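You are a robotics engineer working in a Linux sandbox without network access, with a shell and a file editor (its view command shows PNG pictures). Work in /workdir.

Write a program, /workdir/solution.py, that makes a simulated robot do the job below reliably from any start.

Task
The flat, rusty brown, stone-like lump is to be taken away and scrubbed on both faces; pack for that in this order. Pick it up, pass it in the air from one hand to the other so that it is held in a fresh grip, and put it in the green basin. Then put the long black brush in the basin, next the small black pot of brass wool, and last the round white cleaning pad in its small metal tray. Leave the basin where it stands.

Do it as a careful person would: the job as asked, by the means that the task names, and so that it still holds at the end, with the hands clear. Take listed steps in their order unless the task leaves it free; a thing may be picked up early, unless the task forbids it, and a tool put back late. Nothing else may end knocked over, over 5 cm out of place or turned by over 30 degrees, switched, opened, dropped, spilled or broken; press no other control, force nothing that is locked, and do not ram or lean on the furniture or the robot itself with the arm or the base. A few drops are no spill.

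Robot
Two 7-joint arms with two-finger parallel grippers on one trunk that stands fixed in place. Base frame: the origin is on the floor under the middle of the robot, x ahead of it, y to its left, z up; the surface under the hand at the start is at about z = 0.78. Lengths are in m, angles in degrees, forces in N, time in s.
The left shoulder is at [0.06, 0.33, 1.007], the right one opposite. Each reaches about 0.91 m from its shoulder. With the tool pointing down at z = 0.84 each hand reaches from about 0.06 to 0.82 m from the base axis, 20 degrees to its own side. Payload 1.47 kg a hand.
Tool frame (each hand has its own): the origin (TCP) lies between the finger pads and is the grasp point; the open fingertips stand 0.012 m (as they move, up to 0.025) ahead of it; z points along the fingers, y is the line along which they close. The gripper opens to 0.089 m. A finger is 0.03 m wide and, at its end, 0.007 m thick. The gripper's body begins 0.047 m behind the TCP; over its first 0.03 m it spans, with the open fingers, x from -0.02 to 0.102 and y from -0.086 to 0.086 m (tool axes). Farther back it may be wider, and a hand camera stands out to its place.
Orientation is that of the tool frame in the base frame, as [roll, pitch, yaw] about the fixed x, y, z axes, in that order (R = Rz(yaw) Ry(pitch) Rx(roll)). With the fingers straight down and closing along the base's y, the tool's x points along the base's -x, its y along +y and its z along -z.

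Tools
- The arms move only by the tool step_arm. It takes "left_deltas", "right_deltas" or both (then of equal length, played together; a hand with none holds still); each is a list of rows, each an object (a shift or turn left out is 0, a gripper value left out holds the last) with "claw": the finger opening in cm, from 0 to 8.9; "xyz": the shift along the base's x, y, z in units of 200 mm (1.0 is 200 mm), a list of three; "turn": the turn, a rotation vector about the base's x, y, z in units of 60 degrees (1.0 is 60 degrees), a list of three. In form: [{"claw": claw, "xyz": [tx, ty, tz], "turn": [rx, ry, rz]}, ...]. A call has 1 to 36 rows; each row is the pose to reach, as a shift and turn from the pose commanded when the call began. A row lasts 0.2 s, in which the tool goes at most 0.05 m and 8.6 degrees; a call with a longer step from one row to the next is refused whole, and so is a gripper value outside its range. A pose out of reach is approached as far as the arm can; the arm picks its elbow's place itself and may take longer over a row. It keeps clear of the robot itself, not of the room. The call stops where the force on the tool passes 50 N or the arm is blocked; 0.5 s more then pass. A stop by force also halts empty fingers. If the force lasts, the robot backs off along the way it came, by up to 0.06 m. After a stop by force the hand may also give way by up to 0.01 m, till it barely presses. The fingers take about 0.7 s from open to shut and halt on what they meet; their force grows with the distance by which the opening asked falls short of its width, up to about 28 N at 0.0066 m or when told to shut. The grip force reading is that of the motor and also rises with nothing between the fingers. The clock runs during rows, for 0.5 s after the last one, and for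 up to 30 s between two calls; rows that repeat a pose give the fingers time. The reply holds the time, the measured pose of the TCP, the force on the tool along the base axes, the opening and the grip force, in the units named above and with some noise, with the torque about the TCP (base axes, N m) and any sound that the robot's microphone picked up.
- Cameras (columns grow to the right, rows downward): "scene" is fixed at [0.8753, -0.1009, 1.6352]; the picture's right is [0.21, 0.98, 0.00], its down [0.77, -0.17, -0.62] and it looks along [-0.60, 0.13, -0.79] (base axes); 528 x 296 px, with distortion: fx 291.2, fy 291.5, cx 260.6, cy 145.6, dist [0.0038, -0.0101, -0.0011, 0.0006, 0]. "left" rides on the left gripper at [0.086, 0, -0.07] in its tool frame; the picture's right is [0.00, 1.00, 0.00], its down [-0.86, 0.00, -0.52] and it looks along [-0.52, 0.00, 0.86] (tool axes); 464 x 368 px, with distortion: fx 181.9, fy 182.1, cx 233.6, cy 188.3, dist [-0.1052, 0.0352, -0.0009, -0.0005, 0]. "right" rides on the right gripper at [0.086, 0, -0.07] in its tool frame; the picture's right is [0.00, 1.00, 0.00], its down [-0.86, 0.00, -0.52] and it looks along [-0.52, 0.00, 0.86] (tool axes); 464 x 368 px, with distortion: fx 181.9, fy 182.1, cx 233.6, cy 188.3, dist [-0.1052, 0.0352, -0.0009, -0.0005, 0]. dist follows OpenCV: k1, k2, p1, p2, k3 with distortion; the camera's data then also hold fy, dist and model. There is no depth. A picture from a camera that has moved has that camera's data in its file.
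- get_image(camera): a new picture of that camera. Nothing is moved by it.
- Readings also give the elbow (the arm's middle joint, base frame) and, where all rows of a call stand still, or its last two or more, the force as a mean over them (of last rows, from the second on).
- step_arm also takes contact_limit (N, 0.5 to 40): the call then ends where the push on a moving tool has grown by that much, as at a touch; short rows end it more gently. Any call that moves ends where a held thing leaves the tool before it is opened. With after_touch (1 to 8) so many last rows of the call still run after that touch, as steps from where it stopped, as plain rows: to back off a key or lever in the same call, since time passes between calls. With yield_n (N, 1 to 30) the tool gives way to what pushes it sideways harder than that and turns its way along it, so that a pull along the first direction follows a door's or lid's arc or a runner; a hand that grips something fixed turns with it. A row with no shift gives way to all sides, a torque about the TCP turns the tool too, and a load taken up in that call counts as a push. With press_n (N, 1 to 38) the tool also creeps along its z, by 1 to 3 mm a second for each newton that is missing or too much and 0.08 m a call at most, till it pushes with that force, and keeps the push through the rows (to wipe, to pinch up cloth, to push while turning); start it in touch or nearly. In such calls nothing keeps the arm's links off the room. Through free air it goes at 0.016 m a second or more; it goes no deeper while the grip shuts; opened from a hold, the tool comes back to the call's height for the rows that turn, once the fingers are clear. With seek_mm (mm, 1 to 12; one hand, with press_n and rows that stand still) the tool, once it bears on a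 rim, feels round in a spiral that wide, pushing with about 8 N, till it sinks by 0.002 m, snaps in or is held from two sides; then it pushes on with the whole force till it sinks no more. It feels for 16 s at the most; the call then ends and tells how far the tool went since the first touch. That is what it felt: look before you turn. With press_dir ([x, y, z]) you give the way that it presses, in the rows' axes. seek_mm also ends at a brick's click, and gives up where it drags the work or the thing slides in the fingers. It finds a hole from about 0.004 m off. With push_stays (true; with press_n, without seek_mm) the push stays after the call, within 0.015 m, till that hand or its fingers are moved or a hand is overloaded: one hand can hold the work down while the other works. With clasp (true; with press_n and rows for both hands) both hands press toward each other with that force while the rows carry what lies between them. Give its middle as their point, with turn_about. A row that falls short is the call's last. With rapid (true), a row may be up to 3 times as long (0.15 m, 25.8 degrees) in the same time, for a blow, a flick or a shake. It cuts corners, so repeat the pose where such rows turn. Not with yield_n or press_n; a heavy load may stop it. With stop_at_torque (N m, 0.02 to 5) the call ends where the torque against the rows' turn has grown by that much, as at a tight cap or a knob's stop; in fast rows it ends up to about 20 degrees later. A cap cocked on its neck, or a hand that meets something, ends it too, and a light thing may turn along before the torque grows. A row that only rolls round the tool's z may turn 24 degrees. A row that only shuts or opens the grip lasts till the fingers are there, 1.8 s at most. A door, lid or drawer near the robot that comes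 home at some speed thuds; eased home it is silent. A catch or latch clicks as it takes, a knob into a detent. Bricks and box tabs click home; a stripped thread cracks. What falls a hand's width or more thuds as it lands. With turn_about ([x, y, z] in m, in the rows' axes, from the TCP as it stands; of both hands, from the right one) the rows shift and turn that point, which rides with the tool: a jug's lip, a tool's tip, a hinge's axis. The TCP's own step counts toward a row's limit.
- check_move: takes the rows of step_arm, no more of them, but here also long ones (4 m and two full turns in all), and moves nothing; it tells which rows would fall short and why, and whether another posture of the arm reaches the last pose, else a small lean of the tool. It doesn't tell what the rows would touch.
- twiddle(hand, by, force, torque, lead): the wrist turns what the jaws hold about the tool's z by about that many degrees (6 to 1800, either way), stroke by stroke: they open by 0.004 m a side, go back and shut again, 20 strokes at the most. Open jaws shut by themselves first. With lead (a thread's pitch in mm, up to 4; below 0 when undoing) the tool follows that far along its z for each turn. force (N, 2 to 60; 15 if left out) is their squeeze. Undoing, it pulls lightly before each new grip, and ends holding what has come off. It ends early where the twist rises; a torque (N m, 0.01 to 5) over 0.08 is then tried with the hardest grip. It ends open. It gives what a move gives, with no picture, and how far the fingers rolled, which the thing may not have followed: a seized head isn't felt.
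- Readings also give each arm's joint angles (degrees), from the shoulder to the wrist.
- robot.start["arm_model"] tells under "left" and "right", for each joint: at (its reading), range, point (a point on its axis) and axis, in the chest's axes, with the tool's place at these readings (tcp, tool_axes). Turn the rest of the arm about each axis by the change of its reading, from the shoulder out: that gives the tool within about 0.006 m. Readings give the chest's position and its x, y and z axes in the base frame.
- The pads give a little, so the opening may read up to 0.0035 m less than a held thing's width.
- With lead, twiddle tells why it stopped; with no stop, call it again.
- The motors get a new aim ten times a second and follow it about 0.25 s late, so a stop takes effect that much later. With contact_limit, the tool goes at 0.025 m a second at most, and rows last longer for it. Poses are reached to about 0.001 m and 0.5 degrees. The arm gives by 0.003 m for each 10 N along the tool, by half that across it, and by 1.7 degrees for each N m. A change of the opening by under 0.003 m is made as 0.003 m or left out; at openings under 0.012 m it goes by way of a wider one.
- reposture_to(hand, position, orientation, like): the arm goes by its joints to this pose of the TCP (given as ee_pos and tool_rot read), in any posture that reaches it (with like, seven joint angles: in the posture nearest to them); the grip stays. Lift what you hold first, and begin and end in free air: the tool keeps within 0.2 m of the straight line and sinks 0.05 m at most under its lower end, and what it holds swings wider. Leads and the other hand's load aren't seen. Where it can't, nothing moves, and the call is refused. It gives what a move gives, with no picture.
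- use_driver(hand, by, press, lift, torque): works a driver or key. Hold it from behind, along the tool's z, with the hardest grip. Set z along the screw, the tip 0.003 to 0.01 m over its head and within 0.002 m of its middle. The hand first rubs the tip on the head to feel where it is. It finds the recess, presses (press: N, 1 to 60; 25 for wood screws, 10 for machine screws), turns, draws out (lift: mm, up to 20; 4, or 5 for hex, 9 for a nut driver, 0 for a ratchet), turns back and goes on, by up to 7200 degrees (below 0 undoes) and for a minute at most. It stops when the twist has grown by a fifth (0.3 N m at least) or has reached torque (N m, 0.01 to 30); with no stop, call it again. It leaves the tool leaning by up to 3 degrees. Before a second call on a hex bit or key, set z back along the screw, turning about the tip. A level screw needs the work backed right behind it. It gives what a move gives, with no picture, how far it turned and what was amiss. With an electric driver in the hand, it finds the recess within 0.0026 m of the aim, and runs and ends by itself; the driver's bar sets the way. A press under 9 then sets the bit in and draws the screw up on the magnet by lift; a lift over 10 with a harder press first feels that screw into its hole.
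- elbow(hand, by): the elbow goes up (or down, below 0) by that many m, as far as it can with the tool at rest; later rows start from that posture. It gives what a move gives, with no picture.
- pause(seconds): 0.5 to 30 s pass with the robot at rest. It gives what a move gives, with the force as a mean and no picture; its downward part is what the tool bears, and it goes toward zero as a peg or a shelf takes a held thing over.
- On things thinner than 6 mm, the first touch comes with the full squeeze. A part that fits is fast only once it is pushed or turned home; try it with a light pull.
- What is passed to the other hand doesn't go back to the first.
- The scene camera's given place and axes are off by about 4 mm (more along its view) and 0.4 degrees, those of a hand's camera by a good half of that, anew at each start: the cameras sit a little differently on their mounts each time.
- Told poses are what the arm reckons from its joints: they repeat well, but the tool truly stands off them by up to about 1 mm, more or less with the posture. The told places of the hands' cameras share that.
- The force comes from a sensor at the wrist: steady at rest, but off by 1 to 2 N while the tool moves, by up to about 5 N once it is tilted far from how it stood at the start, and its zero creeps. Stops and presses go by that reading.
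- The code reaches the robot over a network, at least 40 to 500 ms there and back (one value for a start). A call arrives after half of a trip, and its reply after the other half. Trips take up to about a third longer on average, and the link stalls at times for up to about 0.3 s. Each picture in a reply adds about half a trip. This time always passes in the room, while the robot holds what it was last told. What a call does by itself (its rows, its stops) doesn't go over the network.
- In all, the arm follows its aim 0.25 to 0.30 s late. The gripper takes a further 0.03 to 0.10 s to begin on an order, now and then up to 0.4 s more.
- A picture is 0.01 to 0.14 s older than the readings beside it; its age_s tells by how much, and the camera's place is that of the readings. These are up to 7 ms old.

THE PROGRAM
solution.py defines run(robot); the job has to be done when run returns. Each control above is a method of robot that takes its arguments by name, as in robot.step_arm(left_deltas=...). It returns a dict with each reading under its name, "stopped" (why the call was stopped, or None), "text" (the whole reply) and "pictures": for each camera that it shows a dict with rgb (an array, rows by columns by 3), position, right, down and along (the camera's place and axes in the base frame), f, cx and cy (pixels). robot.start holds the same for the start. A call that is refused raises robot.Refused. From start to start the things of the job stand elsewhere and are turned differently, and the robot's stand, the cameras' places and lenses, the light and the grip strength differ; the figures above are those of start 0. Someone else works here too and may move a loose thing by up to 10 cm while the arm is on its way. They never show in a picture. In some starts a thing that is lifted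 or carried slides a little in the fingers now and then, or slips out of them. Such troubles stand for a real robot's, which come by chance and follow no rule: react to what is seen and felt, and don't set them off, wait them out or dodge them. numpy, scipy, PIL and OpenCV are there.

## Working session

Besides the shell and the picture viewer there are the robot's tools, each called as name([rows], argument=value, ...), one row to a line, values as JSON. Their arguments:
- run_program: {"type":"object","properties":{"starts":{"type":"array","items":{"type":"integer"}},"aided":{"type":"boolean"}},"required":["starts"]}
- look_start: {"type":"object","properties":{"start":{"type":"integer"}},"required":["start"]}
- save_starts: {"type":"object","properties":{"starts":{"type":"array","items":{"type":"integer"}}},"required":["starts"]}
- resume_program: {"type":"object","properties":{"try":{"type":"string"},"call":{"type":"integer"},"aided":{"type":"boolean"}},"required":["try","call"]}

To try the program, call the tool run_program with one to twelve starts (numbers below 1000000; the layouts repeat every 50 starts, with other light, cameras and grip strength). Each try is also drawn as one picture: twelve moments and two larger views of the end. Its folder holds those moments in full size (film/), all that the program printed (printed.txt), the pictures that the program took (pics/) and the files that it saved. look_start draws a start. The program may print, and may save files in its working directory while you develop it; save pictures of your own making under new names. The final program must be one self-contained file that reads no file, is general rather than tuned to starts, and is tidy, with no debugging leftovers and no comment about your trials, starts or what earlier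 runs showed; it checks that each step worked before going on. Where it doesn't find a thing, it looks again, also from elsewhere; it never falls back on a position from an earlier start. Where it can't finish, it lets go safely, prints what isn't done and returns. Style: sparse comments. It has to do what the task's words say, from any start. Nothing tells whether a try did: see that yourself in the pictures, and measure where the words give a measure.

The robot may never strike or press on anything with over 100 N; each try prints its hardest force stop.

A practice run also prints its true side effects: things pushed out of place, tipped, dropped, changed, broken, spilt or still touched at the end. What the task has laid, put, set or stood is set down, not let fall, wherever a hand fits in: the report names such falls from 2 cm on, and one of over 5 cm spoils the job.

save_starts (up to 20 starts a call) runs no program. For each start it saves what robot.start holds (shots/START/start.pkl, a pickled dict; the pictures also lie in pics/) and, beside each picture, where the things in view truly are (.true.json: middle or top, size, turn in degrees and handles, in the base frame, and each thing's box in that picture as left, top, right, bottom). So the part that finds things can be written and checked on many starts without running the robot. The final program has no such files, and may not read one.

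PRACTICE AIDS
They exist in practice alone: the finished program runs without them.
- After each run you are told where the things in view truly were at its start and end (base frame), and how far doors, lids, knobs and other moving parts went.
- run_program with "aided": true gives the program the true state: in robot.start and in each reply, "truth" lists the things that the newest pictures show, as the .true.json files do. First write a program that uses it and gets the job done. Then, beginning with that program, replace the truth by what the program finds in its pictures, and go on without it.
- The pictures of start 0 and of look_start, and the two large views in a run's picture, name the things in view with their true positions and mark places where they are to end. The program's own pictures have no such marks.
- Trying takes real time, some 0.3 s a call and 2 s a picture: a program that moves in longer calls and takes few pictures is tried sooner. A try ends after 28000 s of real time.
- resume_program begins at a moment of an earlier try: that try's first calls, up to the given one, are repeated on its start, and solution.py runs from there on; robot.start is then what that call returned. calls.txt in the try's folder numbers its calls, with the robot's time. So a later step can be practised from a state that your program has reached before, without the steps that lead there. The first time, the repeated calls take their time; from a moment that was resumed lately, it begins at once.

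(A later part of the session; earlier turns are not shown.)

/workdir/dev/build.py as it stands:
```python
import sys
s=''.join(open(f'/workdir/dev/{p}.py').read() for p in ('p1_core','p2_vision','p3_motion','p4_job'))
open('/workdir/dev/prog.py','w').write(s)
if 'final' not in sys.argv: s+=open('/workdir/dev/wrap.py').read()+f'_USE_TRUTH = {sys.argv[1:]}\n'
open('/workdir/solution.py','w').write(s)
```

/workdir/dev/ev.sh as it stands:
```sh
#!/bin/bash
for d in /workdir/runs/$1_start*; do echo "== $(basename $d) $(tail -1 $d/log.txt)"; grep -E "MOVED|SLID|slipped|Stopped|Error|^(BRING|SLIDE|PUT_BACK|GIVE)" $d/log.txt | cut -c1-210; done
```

run_program(starts=[380,382,383,384,386,387], aided=true)

```text
start 380: the program ran to its end; ended at 257 s after 116 calls; force stops 0; side effects: none; picture: runs/033_start380/film.png
truly, at the start (base frame, m): rusty scrap iron lump middle [0.366, -0.203, 0.792], turned 110.0 degrees; basin top [0.39, 0.08, 0.784], turned 90.0 degrees; flux brush middle [0.67, -0.065, 0.789], turned 94.0 degrees; brass wool tip cleaner middle [0.59, 0.08, 0.795], turned 90.0 degrees; alcohol pad middle [0.685, 0.091, 0.787], turned 85.0 degrees; basin middle [0.39, 0.08, 0.833], turned 90.0 degrees; lid middle [0.57, -0.12, 0.798], turned 90.0 degrees; insulating tape middle [0.55, -0.215, 0.789], turned 90.0 degrees; rosin tin middle [0.57, -0.12, 0.79], turned 90.0 degrees; solder reel middle [0.616, -0.023, 0.794], turned 70.0 degrees; tube neck board middle [0.585, -0.331, 0.789], turned 90.0 degrees
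truly, at the end (base frame, m): rusty scrap iron lump middle [0.391, 0.031, 0.796], turned 36.0 degrees; basin top [0.39, 0.08, 0.784], turned 90.0 degrees; flux brush middle [0.339, 0.085, 0.793], turned 83.0 degrees; brass wool tip cleaner middle [0.393, 0.128, 0.799], turned 74.0 degrees; alcohol pad middle [0.46, 0.092, 0.791], turned -33.0 degrees; cross screwdriver middle [0.28, -0.5, 0.795], turned 90.0 degrees; soldering station plug middle [0.57, 0.603, 0.88], turned 0.0 degrees; soldering station cord middle [0.564, 0.51, 0.794]; soldering station middle [0.594, 0.33, 0.83], turned 90.0 degrees; anode cap middle [0.595, -0.495, 0.787], turned 90.0 degrees; tube neck board middle [0.585, -0.331, 0.789], turned 90.0 degrees
truly, parts that move: soldering station switch turns from -12 (shut) to 12 (open) degrees: -12 at the start, -12 to -12 on the way, -12 at the end; temperature dial turns from 0 (shut) to 270 (open) degrees: 0 at the start, 0 to 0 on the way, 0 at the end
All four things are in the basin.
cpu 8 s pics 26 calls 116

start 382: the program ran to its end; ended at 282 s after 120 calls; force stops 0; side effects: none; picture: runs/033_start382/film.png
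truly, at the start (base frame, m): rusty scrap iron lump middle [0.348, -0.112, 0.792], turned -93.0 degrees; basin top [0.39, 0.18, 0.784], turned 90.0 degrees; flux brush middle [0.67, 0.035, 0.789], turned 94.0 degrees; brass wool tip cleaner middle [0.651, 0.182, 0.795], turned -44.0 degrees; alcohol pad middle [0.908, 0.274, 0.787], turned 90.0 degrees; basin middle [0.39, 0.18, 0.833], turned 90.0 degrees; soldering station middle [0.594, 0.43, 0.83], turned 90.0 degrees; soldering iron middle [0.623, 0.28, 0.825], turned -180.0 degrees; soldering iron stand middle [0.63, 0.28, 0.807], turned 90.0 degrees; soldering station switch middle [0.661, 0.394, 0.814], turned to -12.0 degrees (shut -12.0, open 12.0); lid middle [0.57, -0.02, 0.798], turned 90.0 degrees; insulating tape middle [0.55, -0.115, 0.789], turned 90.0 degrees; solder reel middle [0.616, 0.077, 0.794], turned 70.0 degrees; rosin tin middle [0.57, -0.02, 0.79], turned 90.0 degrees
truly, at the end (base frame, m): rusty scrap iron lump middle [0.394, 0.13, 0.796], turned -142.0 degrees; basin top [0.39, 0.18, 0.784], turned 90.0 degrees; flux brush middle [0.338, 0.186, 0.793], turned 86.0 degrees; brass wool tip cleaner middle [0.388, 0.228, 0.799], turned -18.0 degrees; alcohol pad middle [0.458, 0.179, 0.791], turned 106.0 degrees; cross screwdriver middle [0.28, -0.4, 0.795], turned 90.0 degrees; soldering station middle [0.594, 0.43, 0.83], turned 90.0 degrees; soldering station plug middle [0.57, 0.703, 0.88], turned 0.0 degrees; basin middle [0.39, 0.18, 0.833], turned 90.0 degrees; soldering station cord middle [0.564, 0.61, 0.794]; anode cap middle [0.595, -0.395, 0.787], turned 90.0 degrees; tube screw middle [0.62, -0.632, 0.837], turned 99.0 degrees; degaussing lead middle [0.649, -0.506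, 0.8]
truly, parts that move: soldering station switch turns from -12 (shut) to 12 (open) degrees: -12 at the start, -12 to -12 on the way, -12 at the end; temperature dial turns from 0 (shut) to 270 (open) degrees: 0 at the start, 0 to 0 on the way, 0 at the end; bench power supply switch turns from -12 (shut) to 12 (open) degrees: -12 at the start, -12 to -12 on the way, -12 at the end
All four things are in the basin.
cpu 10 s pics 27 calls 120

start 383: the program ran to its end; ended at 386 s after 150 calls; force stops 0; side effects: none; picture: runs/033_start383/film.png
truly, at the start (base frame, m): rusty scrap iron lump middle [0.337, -0.301, 0.792], turned -111.0 degrees; basin top [0.34, 0.08, 0.784], turned 90.0 degrees; flux brush middle [0.62, -0.065, 0.789], turned 94.0 degrees; brass wool tip cleaner middle [0.54, 0.08, 0.795], turned 90.0 degrees; alcohol pad middle [0.631, 0.09, 0.787], turned 51.0 degrees; basin middle [0.34, 0.08, 0.833], turned 90.0 degrees; lid middle [0.52, -0.12, 0.798], turned 90.0 degrees; insulating tape middle [0.5, -0.215, 0.789], turned 90.0 degrees; rosin tin middle [0.52, -0.12, 0.79], turned 90.0 degrees; solder reel middle [0.566, -0.022, 0.794], turned 70.0 degrees; tube neck board middle [0.535, -0.331, 0.789], turned 90.0 degrees; soldering iron middle [0.573, 0.18, 0.825], turned -180.0 degrees; soldering station middle [0.544, 0.33, 0.83], turned 90.0 degrees
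truly, at the end (base frame, m): rusty scrap iron lump middle [0.346, 0.034, 0.796], turned -141.0 degrees; basin top [0.34, 0.08, 0.784], turned 90.0 degrees; flux brush middle [0.285, 0.079, 0.793], turned 88.0 degrees; brass wool tip cleaner middle [0.339, 0.129, 0.799], turned 75.0 degrees; alcohol pad middle [0.412, 0.093, 0.791], turned -60.0 degrees; soldering station plug middle [0.52, 0.603, 0.88], turned 0.0 degrees; cross screwdriver middle [0.23, -0.5, 0.795], turned 90.0 degrees; soldering station cord middle [0.514, 0.51, 0.794]; soldering station middle [0.544, 0.33, 0.83], turned 90.0 degrees; anode cap middle [0.545, -0.495, 0.787], turned 90.0 degrees; tube neck board middle [0.535, -0.331, 0.789], turned 90.0 degrees; degaussing lead middle [0.599, -0.606, 0.8]; temperature dial middle [0.618, 0.348, 0.813], turned to 0.0 degrees (shut 0.0, open 270.0); bench power supply plug middle [0.68, 0.603, 0.88], turned 0.0 degrees; insulating tape middle [0.5, -0.215, 0.789], turned 90.0 degrees; soldering station switch middle [0.611, 0.294, 0.814], turned to -12.0 degrees (shut -12.0, open 12.0)
truly, parts that move: temperature dial turns from 0 (shut) to 270 (open) degrees: 0 at the start, 0 to 0 on the way, 0 at the end; soldering station switch turns from -12 (shut) to 12 (open) degrees: -12 at the start, -12 to -12 on the way, -12 at the end
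the rusty lump slipped from the right hand; fetching it again
the rusty lump slipped from the right hand; fetching it again
All four things are in the basin.
cpu 11 s pics 34 calls 150

start 384: the program ran to its end; ended at 349 s after 143 calls; force stops 0; side effects: none; picture: runs/033_start384/film.png
truly, at the start (base frame, m): rusty scrap iron lump middle [0.279, -0.254, 0.792], turned 165.0 degrees; basin top [0.34, 0.13, 0.784], turned 90.0 degrees; flux brush middle [0.62, -0.015, 0.789], turned 94.0 degrees; brass wool tip cleaner middle [0.54, 0.13, 0.795], turned 90.0 degrees; alcohol pad middle [0.646, 0.138, 0.787], turned 31.0 degrees; basin middle [0.34, 0.13, 0.833], turned 90.0 degrees; insulating tape middle [0.5, -0.165, 0.789], turned 90.0 degrees; lid middle [0.52, -0.07, 0.798], turned 90.0 degrees; rosin tin middle [0.52, -0.07, 0.79], turned 90.0 degrees; tube neck board middle [0.535, -0.281, 0.789], turned 90.0 degrees; soldering iron middle [0.573, 0.23, 0.825], turned -180.0 degrees; solder reel middle [0.566, 0.028, 0.794], turned 70.0 degrees; soldering station middle [0.544, 0.38, 0.83], turned 90.0 degrees
truly, at the end (base frame, m): rusty scrap iron lump middle [0.34, 0.076, 0.796], turned 33.0 degrees; basin top [0.34, 0.13, 0.784], turned 90.0 degrees; flux brush middle [0.289, 0.133, 0.793], turned 84.0 degrees; brass wool tip cleaner middle [0.342, 0.179, 0.799], turned 84.0 degrees; alcohol pad middle [0.41, 0.138, 0.791], turned -95.0 degrees; cross screwdriver middle [0.23, -0.45, 0.795], turned 90.0 degrees; soldering station middle [0.544, 0.38, 0.83], turned 90.0 degrees; soldering station cord middle [0.514, 0.56, 0.794]; anode cap middle [0.545, -0.445, 0.787], turned 90.0 degrees; degaussing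 lead middle [0.599, -0.556, 0.8]; tube neck board middle [0.535, -0.281, 0.789], turned 90.0 degrees; basin middle [0.34, 0.13, 0.833], turned 90.0 degrees
truly, parts that move: soldering station switch turns from -12 (shut) to 12 (open) degrees: -12 at the start, -12 to -12 on the way, -12 at the end; lighter lever slides from 0 (shut) to 3 (open) mm: -0 at the start, -0 to -0 on the way, -0 at the end; temperature dial turns from 0 (shut) to 270 (open) degrees: 0 at the start, 0 to 0 on the way, 0 at the end
All four things are in the basin.
cpu 11 s pics 31 calls 143

start 386: the program ran to its end; ended at 278 s after 115 calls; force stops 0; side effects: none; picture: runs/033_start386/film.png
truly, at the start (base frame, m): rusty scrap iron lump middle [0.414, -0.365, 0.792], turned 22.0 degrees; basin top [0.34, 0.13, 0.784], turned 90.0 degrees; flux brush middle [0.62, -0.015, 0.789], turned 94.0 degrees; brass wool tip cleaner middle [0.561, 0.136, 0.795], turned 176.0 degrees; alcohol pad middle [0.664, 0.151, 0.787], turned 88.0 degrees; basin middle [0.34, 0.13, 0.833], turned 90.0 degrees; insulating tape middle [0.5, -0.165, 0.789], turned 90.0 degrees; soldering iron middle [0.573, 0.23, 0.825], turned -180.0 degrees; soldering station middle [0.544, 0.38, 0.83], turned 90.0 degrees; lid middle [0.52, -0.07, 0.798], turned 90.0 degrees; rosin tin middle [0.52, -0.07, 0.79], turned 90.0 degrees; soldering iron stand middle [0.58, 0.23, 0.807], turned 90.0 degrees; tube neck board middle [0.535, -0.281, 0.789], turned 90.0 degrees; soldering station switch middle [0.611, 0.344, 0.814], turned to -12.0 degrees (shut -12.0, open 12.0); solder reel middle [0.566, 0.028, 0.794], turned 70.0 degrees; temperature dial middle [0.618, 0.398, 0.813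], turned to 0.0 degrees (shut 0.0, open 270.0)
truly, at the end (base frame, m): rusty scrap iron lump middle [0.341, 0.079, 0.796], turned -139.0 degrees; basin top [0.34, 0.13, 0.784], turned 90.0 degrees; flux brush middle [0.283, 0.135, 0.793], turned 84.0 degrees; brass wool tip cleaner middle [0.338, 0.18, 0.799], turned 97.0 degrees; alcohol pad middle [0.411, 0.144, 0.791], turned -44.0 degrees; cross screwdriver middle [0.23, -0.45, 0.795], turned 90.0 degrees; soldering station plug middle [0.52, 0.653, 0.88], turned 0.0 degrees; soldering station middle [0.544, 0.38, 0.83], turned 90.0 degrees; soldering station cord middle [0.514, 0.56, 0.794]; anode cap middle [0.545, -0.445, 0.787], turned 90.0 degrees; temperature dial middle [0.618, 0.398, 0.813], turned to 0.0 degrees (shut 0.0, open 270.0); tube neck board middle [0.535, -0.281, 0.789], turned 90.0 degrees; soldering station switch middle [0.611, 0.344, 0.814], turned to -12.0 degrees (shut -12.0, open 12.0); basin middle [0.34, 0.13, 0.833], turned 90.0 degrees
truly, parts that move: soldering station switch turns from -12 (shut) to 12 (open) degrees: -12 at the start, -12 to -12 on the way, -12 at the end; temperature dial turns from 0 (shut) to 270 (open) degrees: 0 at the start, 0 to 0 on the way, 0 at the end
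All four things are in the basin.
cpu 9 s pics 26 calls 115

start 387: the program ran to its end; ended at 281 s after 115 calls; force stops 0; side effects: none; picture: runs/033_start387/film.png
truly, at the start (base frame, m): rusty scrap iron lump middle [0.283, -0.252, 0.792], turned 172.0 degrees; basin top [0.34, 0.13, 0.784], turned 90.0 degrees; flux brush middle [0.62, -0.015, 0.789], turned 94.0 degrees; brass wool tip cleaner middle [0.54, 0.13, 0.795], turned 90.0 degrees; alcohol pad middle [0.625, 0.14, 0.787], turned 90.0 degrees; basin middle [0.34, 0.13, 0.833], turned 90.0 degrees; lid middle [0.52, -0.07, 0.798], turned 90.0 degrees; insulating tape middle [0.5, -0.165, 0.789], turned 90.0 degrees; rosin tin middle [0.52, -0.07, 0.79], turned 90.0 degrees; solder reel middle [0.566, 0.028, 0.794], turned 70.0 degrees; tube neck board middle [0.535, -0.281, 0.789], turned 90.0 degrees; soldering iron middle [0.573, 0.23, 0.825], turned -180.0 degrees; soldering station middle [0.544, 0.38, 0.83], turned 90.0 degrees; soldering iron stand middle [0.58, 0.23, 0.807], turned 90.0 degrees; thick cable offcut middle [0.678, -0.142, 0.784]; capacitor discharger middle [0.677, -0.019, 0.787], turned 102.0 degrees
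truly, at the end (base frame, m): rusty scrap iron lump middle [0.34, 0.078, 0.796], turned 36.0 degrees; basin top [0.34, 0.13, 0.784], turned 90.0 degrees; flux brush middle [0.288, 0.137, 0.793], turned 84.0 degrees; brass wool tip cleaner middle [0.347, 0.177, 0.799], turned 34.0 degrees; alcohol pad middle [0.412, 0.141, 0.791], turned -25.0 degrees; cross screwdriver middle [0.23, -0.45, 0.795], turned 90.0 degrees; soldering station plug middle [0.52, 0.653, 0.88], turned 0.0 degrees; soldering station middle [0.544, 0.38, 0.83], turned 90.0 degrees; soldering station cord middle [0.514, 0.56, 0.794]; anode cap middle [0.545, -0.445, 0.787], turned 90.0 degrees; temperature dial middle [0.618, 0.398, 0.813], turned to 0.0 degrees (shut 0.0, open 270.0); tube neck board middle [0.535, -0.281, 0.789], turned 90.0 degrees; soldering station switch middle [0.611, 0.344, 0.814], turned to -12.0 degrees (shut -12.0, open 12.0); basin middle [0.34, 0.13, 0.833], turned 90.0 degrees
truly, parts that move: soldering station switch turns from -12 (shut) to 12 (open) degrees: -12 at the start, -12 to -12 on the way, -12 at the end; temperature dial turns from 0 (shut) to 270 (open) degrees: 0 at the start, 0 to 0 on the way, 0 at the end
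All four things are in the basin.
cpu 8 s pics 26 calls 115
```

```bash
cd /workdir/dev; ./ev.sh 033 | grep -v "neck board\|battery"; for s in 380 382 383 384 386 387; do echo "== $s"; awk '/^FLAT/{f=1} /^PUT_IN_BASIN|^PUT_BACK/{f=0} f' ../runs/033_start$s/log.txt | grep -v "^  pic" | sed -E 's/\.0([],])/\1/g; s/ err \[[^]]*\] [0-9.]+//' | cut -c1-170; done
```

```text
== 033_start380 cpu 8 s pics 26 calls 116
== 033_start382 cpu 10 s pics 27 calls 120
  SLID call 64 t 146-151 left black brush [34.0, -0.0, 16.0] -> [34.0, 0.0, 22.0] tilt 0 -> 6 z 0.973 w 0.012 
== 033_start383 cpu 11 s pics 34 calls 150
the rusty lump slipped from the right hand; fetching it again
  SLID call 33 t 80-82 right rusty lump [-8.0, -0.0, 8.0] -> [8.0, 44.0, 165.0] tilt 0 -> 0 z 0.792 w 0.0704 stopped in row 6 (right hand): the held thing left the tool; the commanded pose is now the
  SLID call 34 t 82-86 right rusty lump [8.0, 44.0, 165.0] -> [96.0, 14.0, 138.0] tilt 0 -> 0 z 0.792 w 0.0 
the rusty lump slipped from the right hand; fetching it again
  SLID call 98 t 244-250 left black brush [36.0, 0.0, 19.0] -> [36.0, -0.0, 23.0] tilt 2 -> 6 z 0.972 w 0.0121 
== 033_start384 cpu 11 s pics 31 calls 143
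PUT_BACK rusty lump
== 033_start386 cpu 9 s pics 26 calls 115
  SLID call 106 t 245-253 left cleaning pad [-3.0, -1.0, 14.0] -> [-3.0, 1.0, 16.0] tilt 0 -> 0 z 0.918 w 0.0558 
== 033_start387 cpu 8 s pics 26 calls 115
== 380
FLAT 26.097507072856985
  [20 46s] r [0.37, -0.24, 0.95] [0, -11, -90]  w 0.0808 q [-32, -38, 48, 143, 18, 68, 92] F [-0.1, 0, -8.9] IN [2, -0, 8] tilt 10 yaw 132 
  [22 51s] l [0.368, -0.071, 1.029] [0, 0, -0]  w 0.046 q [-11, 12, 70, 101, -12, 75, 61] F [0, 0, 0.3]  
  [23 55s] l [0.368, -0.071, 0.989] [-0, -75, -0]  w 0.046 q [-4, -8, 38, 143, 107, 60, -46] F [-0.9, 0.8, -0.7]  
  [24 57s] l [0.368, -0.153, 0.967] [-0, -75, -0]  w 0.046 q [3, 8, 44, 132, 114, 46, -54] F [-1, 0.9, -1] IN [3, -1, 93] tilt 10 yaw 42 
  held: shift [1.3, -1.4, 2.2] turn [0.5, 25.3, -0] agree 0.95 ('ERR', [0.1, 1.1, 1.1], 10, 10)
  [27 60s] r [0.37, -0.24, 1.041] [-0, -11, -90]  w 0.0808 q [-32, -40, 42, 130, 14, 83, 90] F [-0.1, 0, -9] IN [1, -0, 8] tilt 10 yaw 132 
  [28 62s] l [0.369, -0.153, 1.016] [-0, -100, -1]  w 0.046 q [-4, 15, 45, 135, 125, 71, -70] F [-0.4, 1.6, -1.1] IN [1, 2, 91] tilt 10 yaw 43 
  held: shift [-0, -0.1, -0.8] turn [-0.7, 1.1, -0.5] agree 0.96 ('ERR', [-0, 1, 0.9], 10, 11)
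  [31 64s] l [0.369, -0.158, 1.016] [-0, -101, -0]  w 0.046 q [-3, 17, 44, 134, 125, 72, -70] F [-0.6, 1.9, -1.1] IN [1, 1, 87] tilt 10 yaw 42 
  [32 68s] l [0.369, -0.227, 1.03] [-0, -101, -0] T w 0.046 q [5, 24, 46, 123, 129, 62, -73] F [-0.6, 1.5, -1.2] IN [1, 1, 17] tilt 10 yaw 42 
  squeeze left 0.0236 27.8 [-0.8, 2.3, 1]
  [36 73s] r [0.37, -0.228, 1.1] [0, -11, -90]  w 0.0888 q [-33, -38, 40, 119, 12, 92, 91] F [0.1, 0.1, -0.4] IN [1, -0, 71] tilt 10 yaw 132 
  [37 77s] r [0.32, -0.47, 1.1] [0, 0, -28]  w 0.0888 q [-21, -35, -5, 126, -3, 89, 3] F [-0.1, 0.2, -0.2]  
== 382
FLAT 22.356270211396904
  [20 48s] r [0.37, -0.141, 0.95] [-0, -7, -90]  w 0.0813 q [-35, -36, 60, 135, 26, 70, 99] F [0.1, -0.1, -8.8] IN [-6, -0, 9] tilt 7 yaw -50 
  [22 53s] l [0.372, 0.033, 1.031] [0, 0, 0]  w 0.0456 q [-13, -15, 50, 116, 13, 74, 33] F [0.3, 0.3, 0]  
  [23 57s] l [0.372, 0.033, 0.991] [-0, -75, 0]  w 0.0456 q [3, -15, 12, 151, 92, 71, -44] F [-0.3, -1.1, 0.5]  
  [24 59s] l [0.372, -0.049, 0.969] [-0, -75, 0]  w 0.0456 q [10, -5, 20, 145, 105, 60, -49] F [-0.2, -1.1, 0.4] IN [-1, -4, 92] tilt 7 yaw -140 
  held: shift [1.3, 0.4, 6.8] turn [-0.4, 20.4, 1] agree 0.94 ('ERR', [2, -0.8, 2.1], 7, 5)
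  [27 62s] r [0.371, -0.142, 1.014] [-0, -7, -90]  w 0.0808 q [-33, -37, 54, 126, 23, 80, 99] F [0.1, 0.1, -8.8] IN [-6, -1, 10] tilt 6 yaw -49 
  [28 65s] l [0.372, -0.048, 0.995] [-0, -95, 0]  w 0.0456 q [7, 3, 17, 147, 114, 82, -63] F [-0.3, -1, 0.6] IN [-1, 1, 90] tilt 6 yaw -140 
  held: shift [1.1, 0.7, -0.7] turn [-1.2, 0.1, -0.6] agree 0.96 ('ERR', [3.3, -0, 0.7], 6, 6)
  [31 67s] l [0.371, -0.054, 0.996] [0, -95, 2]  w 0.0456 q [8, 3, 18, 147, 115, 82, -61] F [0, -1.1, 0.4] IN [0, 0, 82] tilt 6 yaw -141 
  [32 72s] l [0.371, -0.124, 1.002] [0, -95, 2] T w 0.0456 q [14, 8, 23, 139, 123, 74, -63] F [-0.3, -1, 0.5] IN [-0, 1, 13] tilt 6 yaw -141 
  squeeze left 0.0235 27.6 [-0.5, -1, 1.8]
  [36 78s] r [0.371, -0.135, 1.075] [-0, -7, -90]  w 0.0888 q [-35, -36, 52, 116, 21, 90, 100] F [0.2, 0, -0.1] IN [-8, -0, 72] tilt 5 yaw -49 
  [37 82s] r [0.32, -0.47, 1.1] [0, 0, -28]  w 0.0888 q [-22, -35, -4, 126, -2, 89, 3] F [0.1, 0, 0.2]  
== 383
FLAT 29.58174838858759
  [50 130s] r [0.322, -0.24, 0.949] [-0, -14, -90]  w 0.0812 q [-27, -50, 47, 148, 21, 74, 91] F [0, 0, -9] IN [-7, 0, 8] tilt 14 yaw -50 
  [52 136s] l [0.323, -0.065, 1.031] [0, 0, 0]  w 0.0455 q [-27, -6, 80, 107, 7, 74, 51] F [0.1, -0.3, -0.2]  
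  [53 141s] l [0.323, -0.065, 0.991] [0, -74, 0]  w 0.0455 q [8, -17, 29, 151, 111, 59, -44] F [-0.8, 1.2, -1.6]  
  [54 143s] l [0.323, -0.147, 0.968] [0, -74, 0]  w 0.0455 q [12, 0, 37, 139, 122, 47, -55] F [-0.9, 1.2, -1.8] IN [-1, -4, 92] tilt 14 yaw -140 
  held: shift [1.2, -0.7, 5.4] turn [-0.3, 28.1, 0.6] agree 0.96 ('ERR', [1.7, -1.7, 1.5], 14, 13)
  [57 147s] r [0.322, -0.24, 1.06] [0, -14, -90]  w 0.0812 q [-28, -49, 38, 132, 14, 90, 89] F [0, 0, -9.1] IN [-7, -0, 9] tilt 14 yaw -50 
  [58 150s] l [0.324, -0.149, 1.03] [0, -103, 0]  w 0.0455 q [10, 6, 34, 143, 133, 78, -69] F [-0.8, 1.6, -2.4] IN [-2, 0, 88] tilt 14 yaw -140 
  held: shift [2.3, 0.8, -1.7] turn [-0.3, 2.9, -0.7] agree 0.96 ('ERR', [5.1, -1, -0.7], 14, 16)
  [61 153s] r [0.322, -0.24, 1.077] [0, -14, -90]  w 0.0812 q [-29, -49, 38, 129, 13, 92, 89] F [0.1, 0, -9.1] IN [-6, -0, 8] tilt 14 yaw -50 
  [62 155s] l [0.323, -0.152, 1.045] [0, -106, 0]  w 0.0455 q [10, 6, 35, 143, 134, 80, -69] F [-0.7, 1.9, -2.4] IN [-1, 1, 87] tilt 14 yaw -141 
  held: shift [0.4, 0.1, -0.8] turn [0.3, 0, 0.1] agree 0.96 ('ERR', [4.3, -0.9, -0.8], 14, 16)
  [65 159s] l [0.323, -0.157, 1.047] [0, -106, 0]  w 0.0455 q [10, 6, 35, 142, 135, 80, -69] F [-0.7, 1.9, -2.6] IN [-1, -0, 82] tilt 14 yaw -140 
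  [66 163s] l [0.323, -0.224, 1.065] [0, -106, 0] T w 0.0455 q [16, 13, 38, 130, 139, 70, -72] F [-0.7, 1.8, -2.5] IN [-1, -1, 12] tilt 14 yaw -140 
  squeeze left 0.0236 28.5 [-0.9, 1.8, -2.4]
  [70 170s] r [0.322, -0.225, 1.135] [0, -14, -90]  w 0.0887 q [-32, -45, 38, 117, 12, 101, 89] F [0.5, 0.2, -0.2] IN [-7, 0, 69] tilt 15 yaw -50 
  [71 174s] r [0.32, -0.47, 1.1] [0, 0, -28]  w 0.0887 q [-16, -36, -8, 126, -5, 89, 5] F [0.2, 0.2, 0.1]  
== 384
FLAT 29.678167009415464
  [20 51s] r [0.32, -0.192, 0.95] [0, -15, -90]  w 0.0809 q [-30, -53, 56, 143, 27, 78, 93] F [-0.3, -0.3, -9] IN [1, 0, 9] tilt 15 yaw 131 
  [22 56s] l [0.318, -0.022, 1.028] [0, 0, 0]  w 0.0464 q [-17, -20, 62, 115, 18, 75, 39] F [-0.2, 0.2, -0.2]  
  [23 60s] l [0.318, -0.022, 0.988] [0, -75, 0]  w 0.0464 q [8, -22, 22, 157, 106, 65, -44] F [1.4, 0, -1.8]  
  [24 62s] l [0.318, -0.104, 0.966] [0, -75, 0]  w 0.0464 q [13, -7, 31, 146, 118, 54, -52] F [1.4, 0.1, -2] IN [2, -0, 94] tilt 15 yaw 41 
  held: shift [3.3, -0.6, 2.7] turn [-0.3, 29.3, -0.7] agree 0.95 ('ERR', [1, 0.9, 1.4], 15, 14)
  [27 66s] r [0.32, -0.192, 1.07] [0, -15, -90]  w 0.0809 q [-33, -51, 45, 126, 19, 94, 91] F [-0.2, -0.3, -9.2] IN [2, 0, 8] tilt 15 yaw 131 
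  [28 68s] l [0.319, -0.108, 1.038] [0, -104, 0]  w 0.0464 q [11, -0, 27, 150, 131, 85, -66] F [2.2, 0, -2.8] IN [1, 2, 92] tilt 15 yaw 40 
  held: shift [2.7, 0.2, -3.5] turn [-0.1, 4.3, -0.7] agree 0.96 ('ERR', [2.4, 1.1, -1.3], 15, 19)
  [31 71s] l [0.318, -0.049, 1.023] [0, -104, 1]  w 0.0464 q [6, -3, 22, 157, 122, 92, -66] F [2.2, 0, -2.6]  
  [32 77s] l [0.32, 0.47, 1.1] [0, 0, 28]  w 0.0464 q [-35, -35, 4, 126, 3, 89, -3] F [-0.2, -0.2, -0.1]  
FLAT 0
  [52 134s] r [0.32, -0.192, 0.95] [-0, 15, -90]  w 0.0809 q [-17, -45, 30, 154, 38, 71, 81] F [0.2, 0.5, -8.6] IN [3, 0, 9] tilt 15 yaw 131 
  [53 138s] l [0.318, -0.023, 1.029] [0, 0, 0]  w 0.0464 q [-26, -28, 67, 114, 26, 78, 32] F [-0.2, 0.4, -0.1]  
  [54 142s] l [0.318, -0.023, 0.989] [0, -75, 0]  w 0.0464 q [2, -23, 29, 157, 107, 67, -43] F [1.7, 0.1, -1.9]  
  [55 144s] l [0.318, -0.105, 0.967] [0, -75, 0]  w 0.0464 q [5, -8, 39, 147, 118, 54, -52] F [1.5, 0.2, -1.8] IN [3, -2, 92] tilt 15 yaw 41 
  held: shift [2, -1.3, 1.2] turn [-0.9, 3.4, -1.2] agree 0.95 ('ERR', [2.2, 0.6, -0.6], 15, 12)
  [58 146s] l [0.319, -0.11, 0.959] [0, -78, 1]  w 0.0464 q [5, -3, 39, 146, 122, 57, -57] F [1.8, 0.1, -1.8] IN [0, -0, 85] tilt 15 yaw 40 
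  [59 151s] l [0.319, -0.179, 0.944] [0, -78, 1] T w 0.0464 q [11, 11, 42, 135, 128, 46, -66] F [1.7, 0.2, -1.9] IN [1, -0, 14] tilt 15 yaw 40 
  squeeze left 0.0237 27.0 [0.8, 0.6, -2]
  [63 156s] r [0.321, -0.207, 1.008] [-0, 15, -90]  w 0.0888 q [-18, -47, 24, 146, 32, 81, 82] F [0.3, -0.1, 0.3] IN [4, 1, 69] tilt 12 yaw 131 
  [64 160s] r [0.32, -0.47, 1.1] [0, 0, -28]  w 0.0888 q [-15, -36, -9, 126, -5, 89, 6] F [0, -0.1, -0.1]  
== 386
FLAT 12.065518197868055
  [21 55s] r [0.32, -0.19, 0.95] [0, 3, -90]  w 0.0809 q [-18, -46, 38, 150, 31, 72, 90] F [-0.1, -0.3, -8.7] IN [-6, -0, 6] tilt 3 yaw -48 
  [23 61s] l [0.322, -0.015, 1.03] [0, 0, -0]  w 0.0459 q [-16, -20, 60, 116, 18, 75, 38] F [-0.2, 0.3, -0.3]  
  [24 65s] l [0.322, -0.015, 0.99] [-0, -75, -0]  w 0.0459 q [8, -21, 20, 157, 104, 66, -44] F [-0.9, 0.1, -0.6]  
  [25 67s] l [0.322, -0.097, 0.968] [-0, -75, -0]  w 0.0459 q [14, -7, 29, 147, 117, 55, -52] F [-0.6, -0.1, -1] IN [-1, -1, 90] tilt 3 yaw -138 
  held: shift [-0.2, 0, 1.3] turn [-1.1, 8.4, 0.1] agree 0.95 ('ERR', [1.1, -1.8, 0.4], 3, 6)
  [28 70s] r [0.32, -0.19, 0.974] [-0, 3, -90]  w 0.0809 q [-18, -46, 36, 146, 29, 76, 90] F [-0.2, -0.1, -8.8] IN [-6, -1, 7] tilt 3 yaw -48 
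  [29 71s] l [0.322, -0.094, 0.977] [-0, -84, 1]  w 0.0459 q [12, -5, 27, 149, 121, 64, -58] F [-0.9, 0.2, -0.8] IN [-1, 1, 90] tilt 3 yaw -139 
  held: shift [0.2, -0.2, 0.1] turn [-0.1, 0.5, -0.1] agree 0.95 ('ERR', [1.3, -0.9, 0.6], 3, 6)
  [32 74s] l [0.322, -0.099, 0.976] [-0, -84, 1]  w 0.0459 q [13, -4, 27, 149, 122, 65, -59] F [-0.9, 0.4, -1.3] IN [-1, 0, 85] tilt 3 yaw -139 
  [33 78s] l [0.322, -0.169, 0.969] [-0, -84, 1] T w 0.0459 q [18, 7, 32, 138, 128, 56, -64] F [-1.2, 0.2, -1] IN [-0, 0, 15] tilt 3 yaw -139 
  squeeze left 0.0235 25.8 [-1.3, 0.7, 1.4]
  [37 84s] r [0.32, -0.193, 1.035] [0, 3, -90]  w 0.0887 q [-19, -47, 32, 138, 25, 85, 91] F [-0.2, 0, 0.2] IN [-6, -1, 70] tilt 5 yaw -48 
  [38 87s] r [0.32, -0.47, 1.1] [0, 0, -28]  w 0.0887 q [-13, -36, -10, 126, -6, 89, 7] F [-0.2, 0.1, 0]  
== 387
FLAT 16.568137648229758
  [21 54s] r [0.32, -0.192, 0.95] [-0, -1, -90]  w 0.0808 q [-27, -51, 46, 148, 34, 76, 87] F [0.1, 0.2, -8.9] IN [1, 1, 9] tilt 1 yaw 132 
  [23 59s] l [0.319, -0.022, 1.028] [0, 0, -0]  w 0.0461 q [-18, -20, 62, 115, 18, 76, 39] F [-0.1, -0.8, 0.6]  
  [24 64s] l [0.319, -0.022, 0.988] [-0, -75, -0]  w 0.0461 q [9, -21, 21, 157, 105, 65, -45] F [0.3, -0.4, 0]  
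  [25 66s] l [0.319, -0.104, 0.966] [-0, -75, -0]  w 0.0461 q [14, -7, 30, 146, 118, 54, -53] F [0.4, 0.2, -0.2] IN [1, -1, 92] tilt 1 yaw 42 
  held: shift [0.4, -0.8, 2.2] turn [-0.9, 16.3, -0.6] agree 0.94 ('ERR', [0.4, -0.7, 1.7], 1, 2)
  [28 69s] r [0.32, -0.192, 0.999] [-0, -1, -90]  w 0.0808 q [-28, -52, 42, 141, 30, 84, 87] F [-0.2, -0.2, -8.7] IN [2, 1, 8] tilt 1 yaw 132 
  [29 71s] l [0.32, -0.102, 0.987] [-0, -91, 1]  w 0.0461 q [12, -1, 27, 150, 125, 72, -64] F [0.4, 0.1, -0.1] IN [-1, 2, 92] tilt 1 yaw 41 
  held: shift [1.9, 0, -2] turn [0.8, 2.6, -1.1] agree 0.95 ('ERR', [1.3, -0.7, -0.5], 1, 4)
  [32 74s] l [0.32, -0.109, 0.985] [-0, -94, -0]  w 0.0461 q [12, 2, 27, 149, 126, 75, -67] F [0, -0.6, 0.4] IN [0, 0, 86] tilt 1 yaw 42 
  [33 78s] l [0.32, -0.179, 0.99] [-0, -94, -0] T w 0.0461 q [18, 10, 31, 138, 133, 67, -70] F [0.5, -0.5, 0.2] IN [-1, -1, 15] tilt 1 yaw 42 
  squeeze left 0.0237 21.0 [-0.1, -0.2, 0.1]
  [37 84s] r [0.32, -0.19, 1.059] [-0, -1, -90]  w 0.0888 q [-29, -50, 37, 131, 26, 92, 88] F [0.1, -0.2, 0] IN [1, -0, 69] tilt 3 yaw 132 
  [38 88s] r [0.32, -0.47, 1.1] [0, 0, -28]  w 0.0888 q [-21, -35, -5, 126, -3, 89, 3] F [-0.2, 0.1, 0.1]  
```

```bash
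cd /workdir/dev; python build.py
```

```text
(no output)
```

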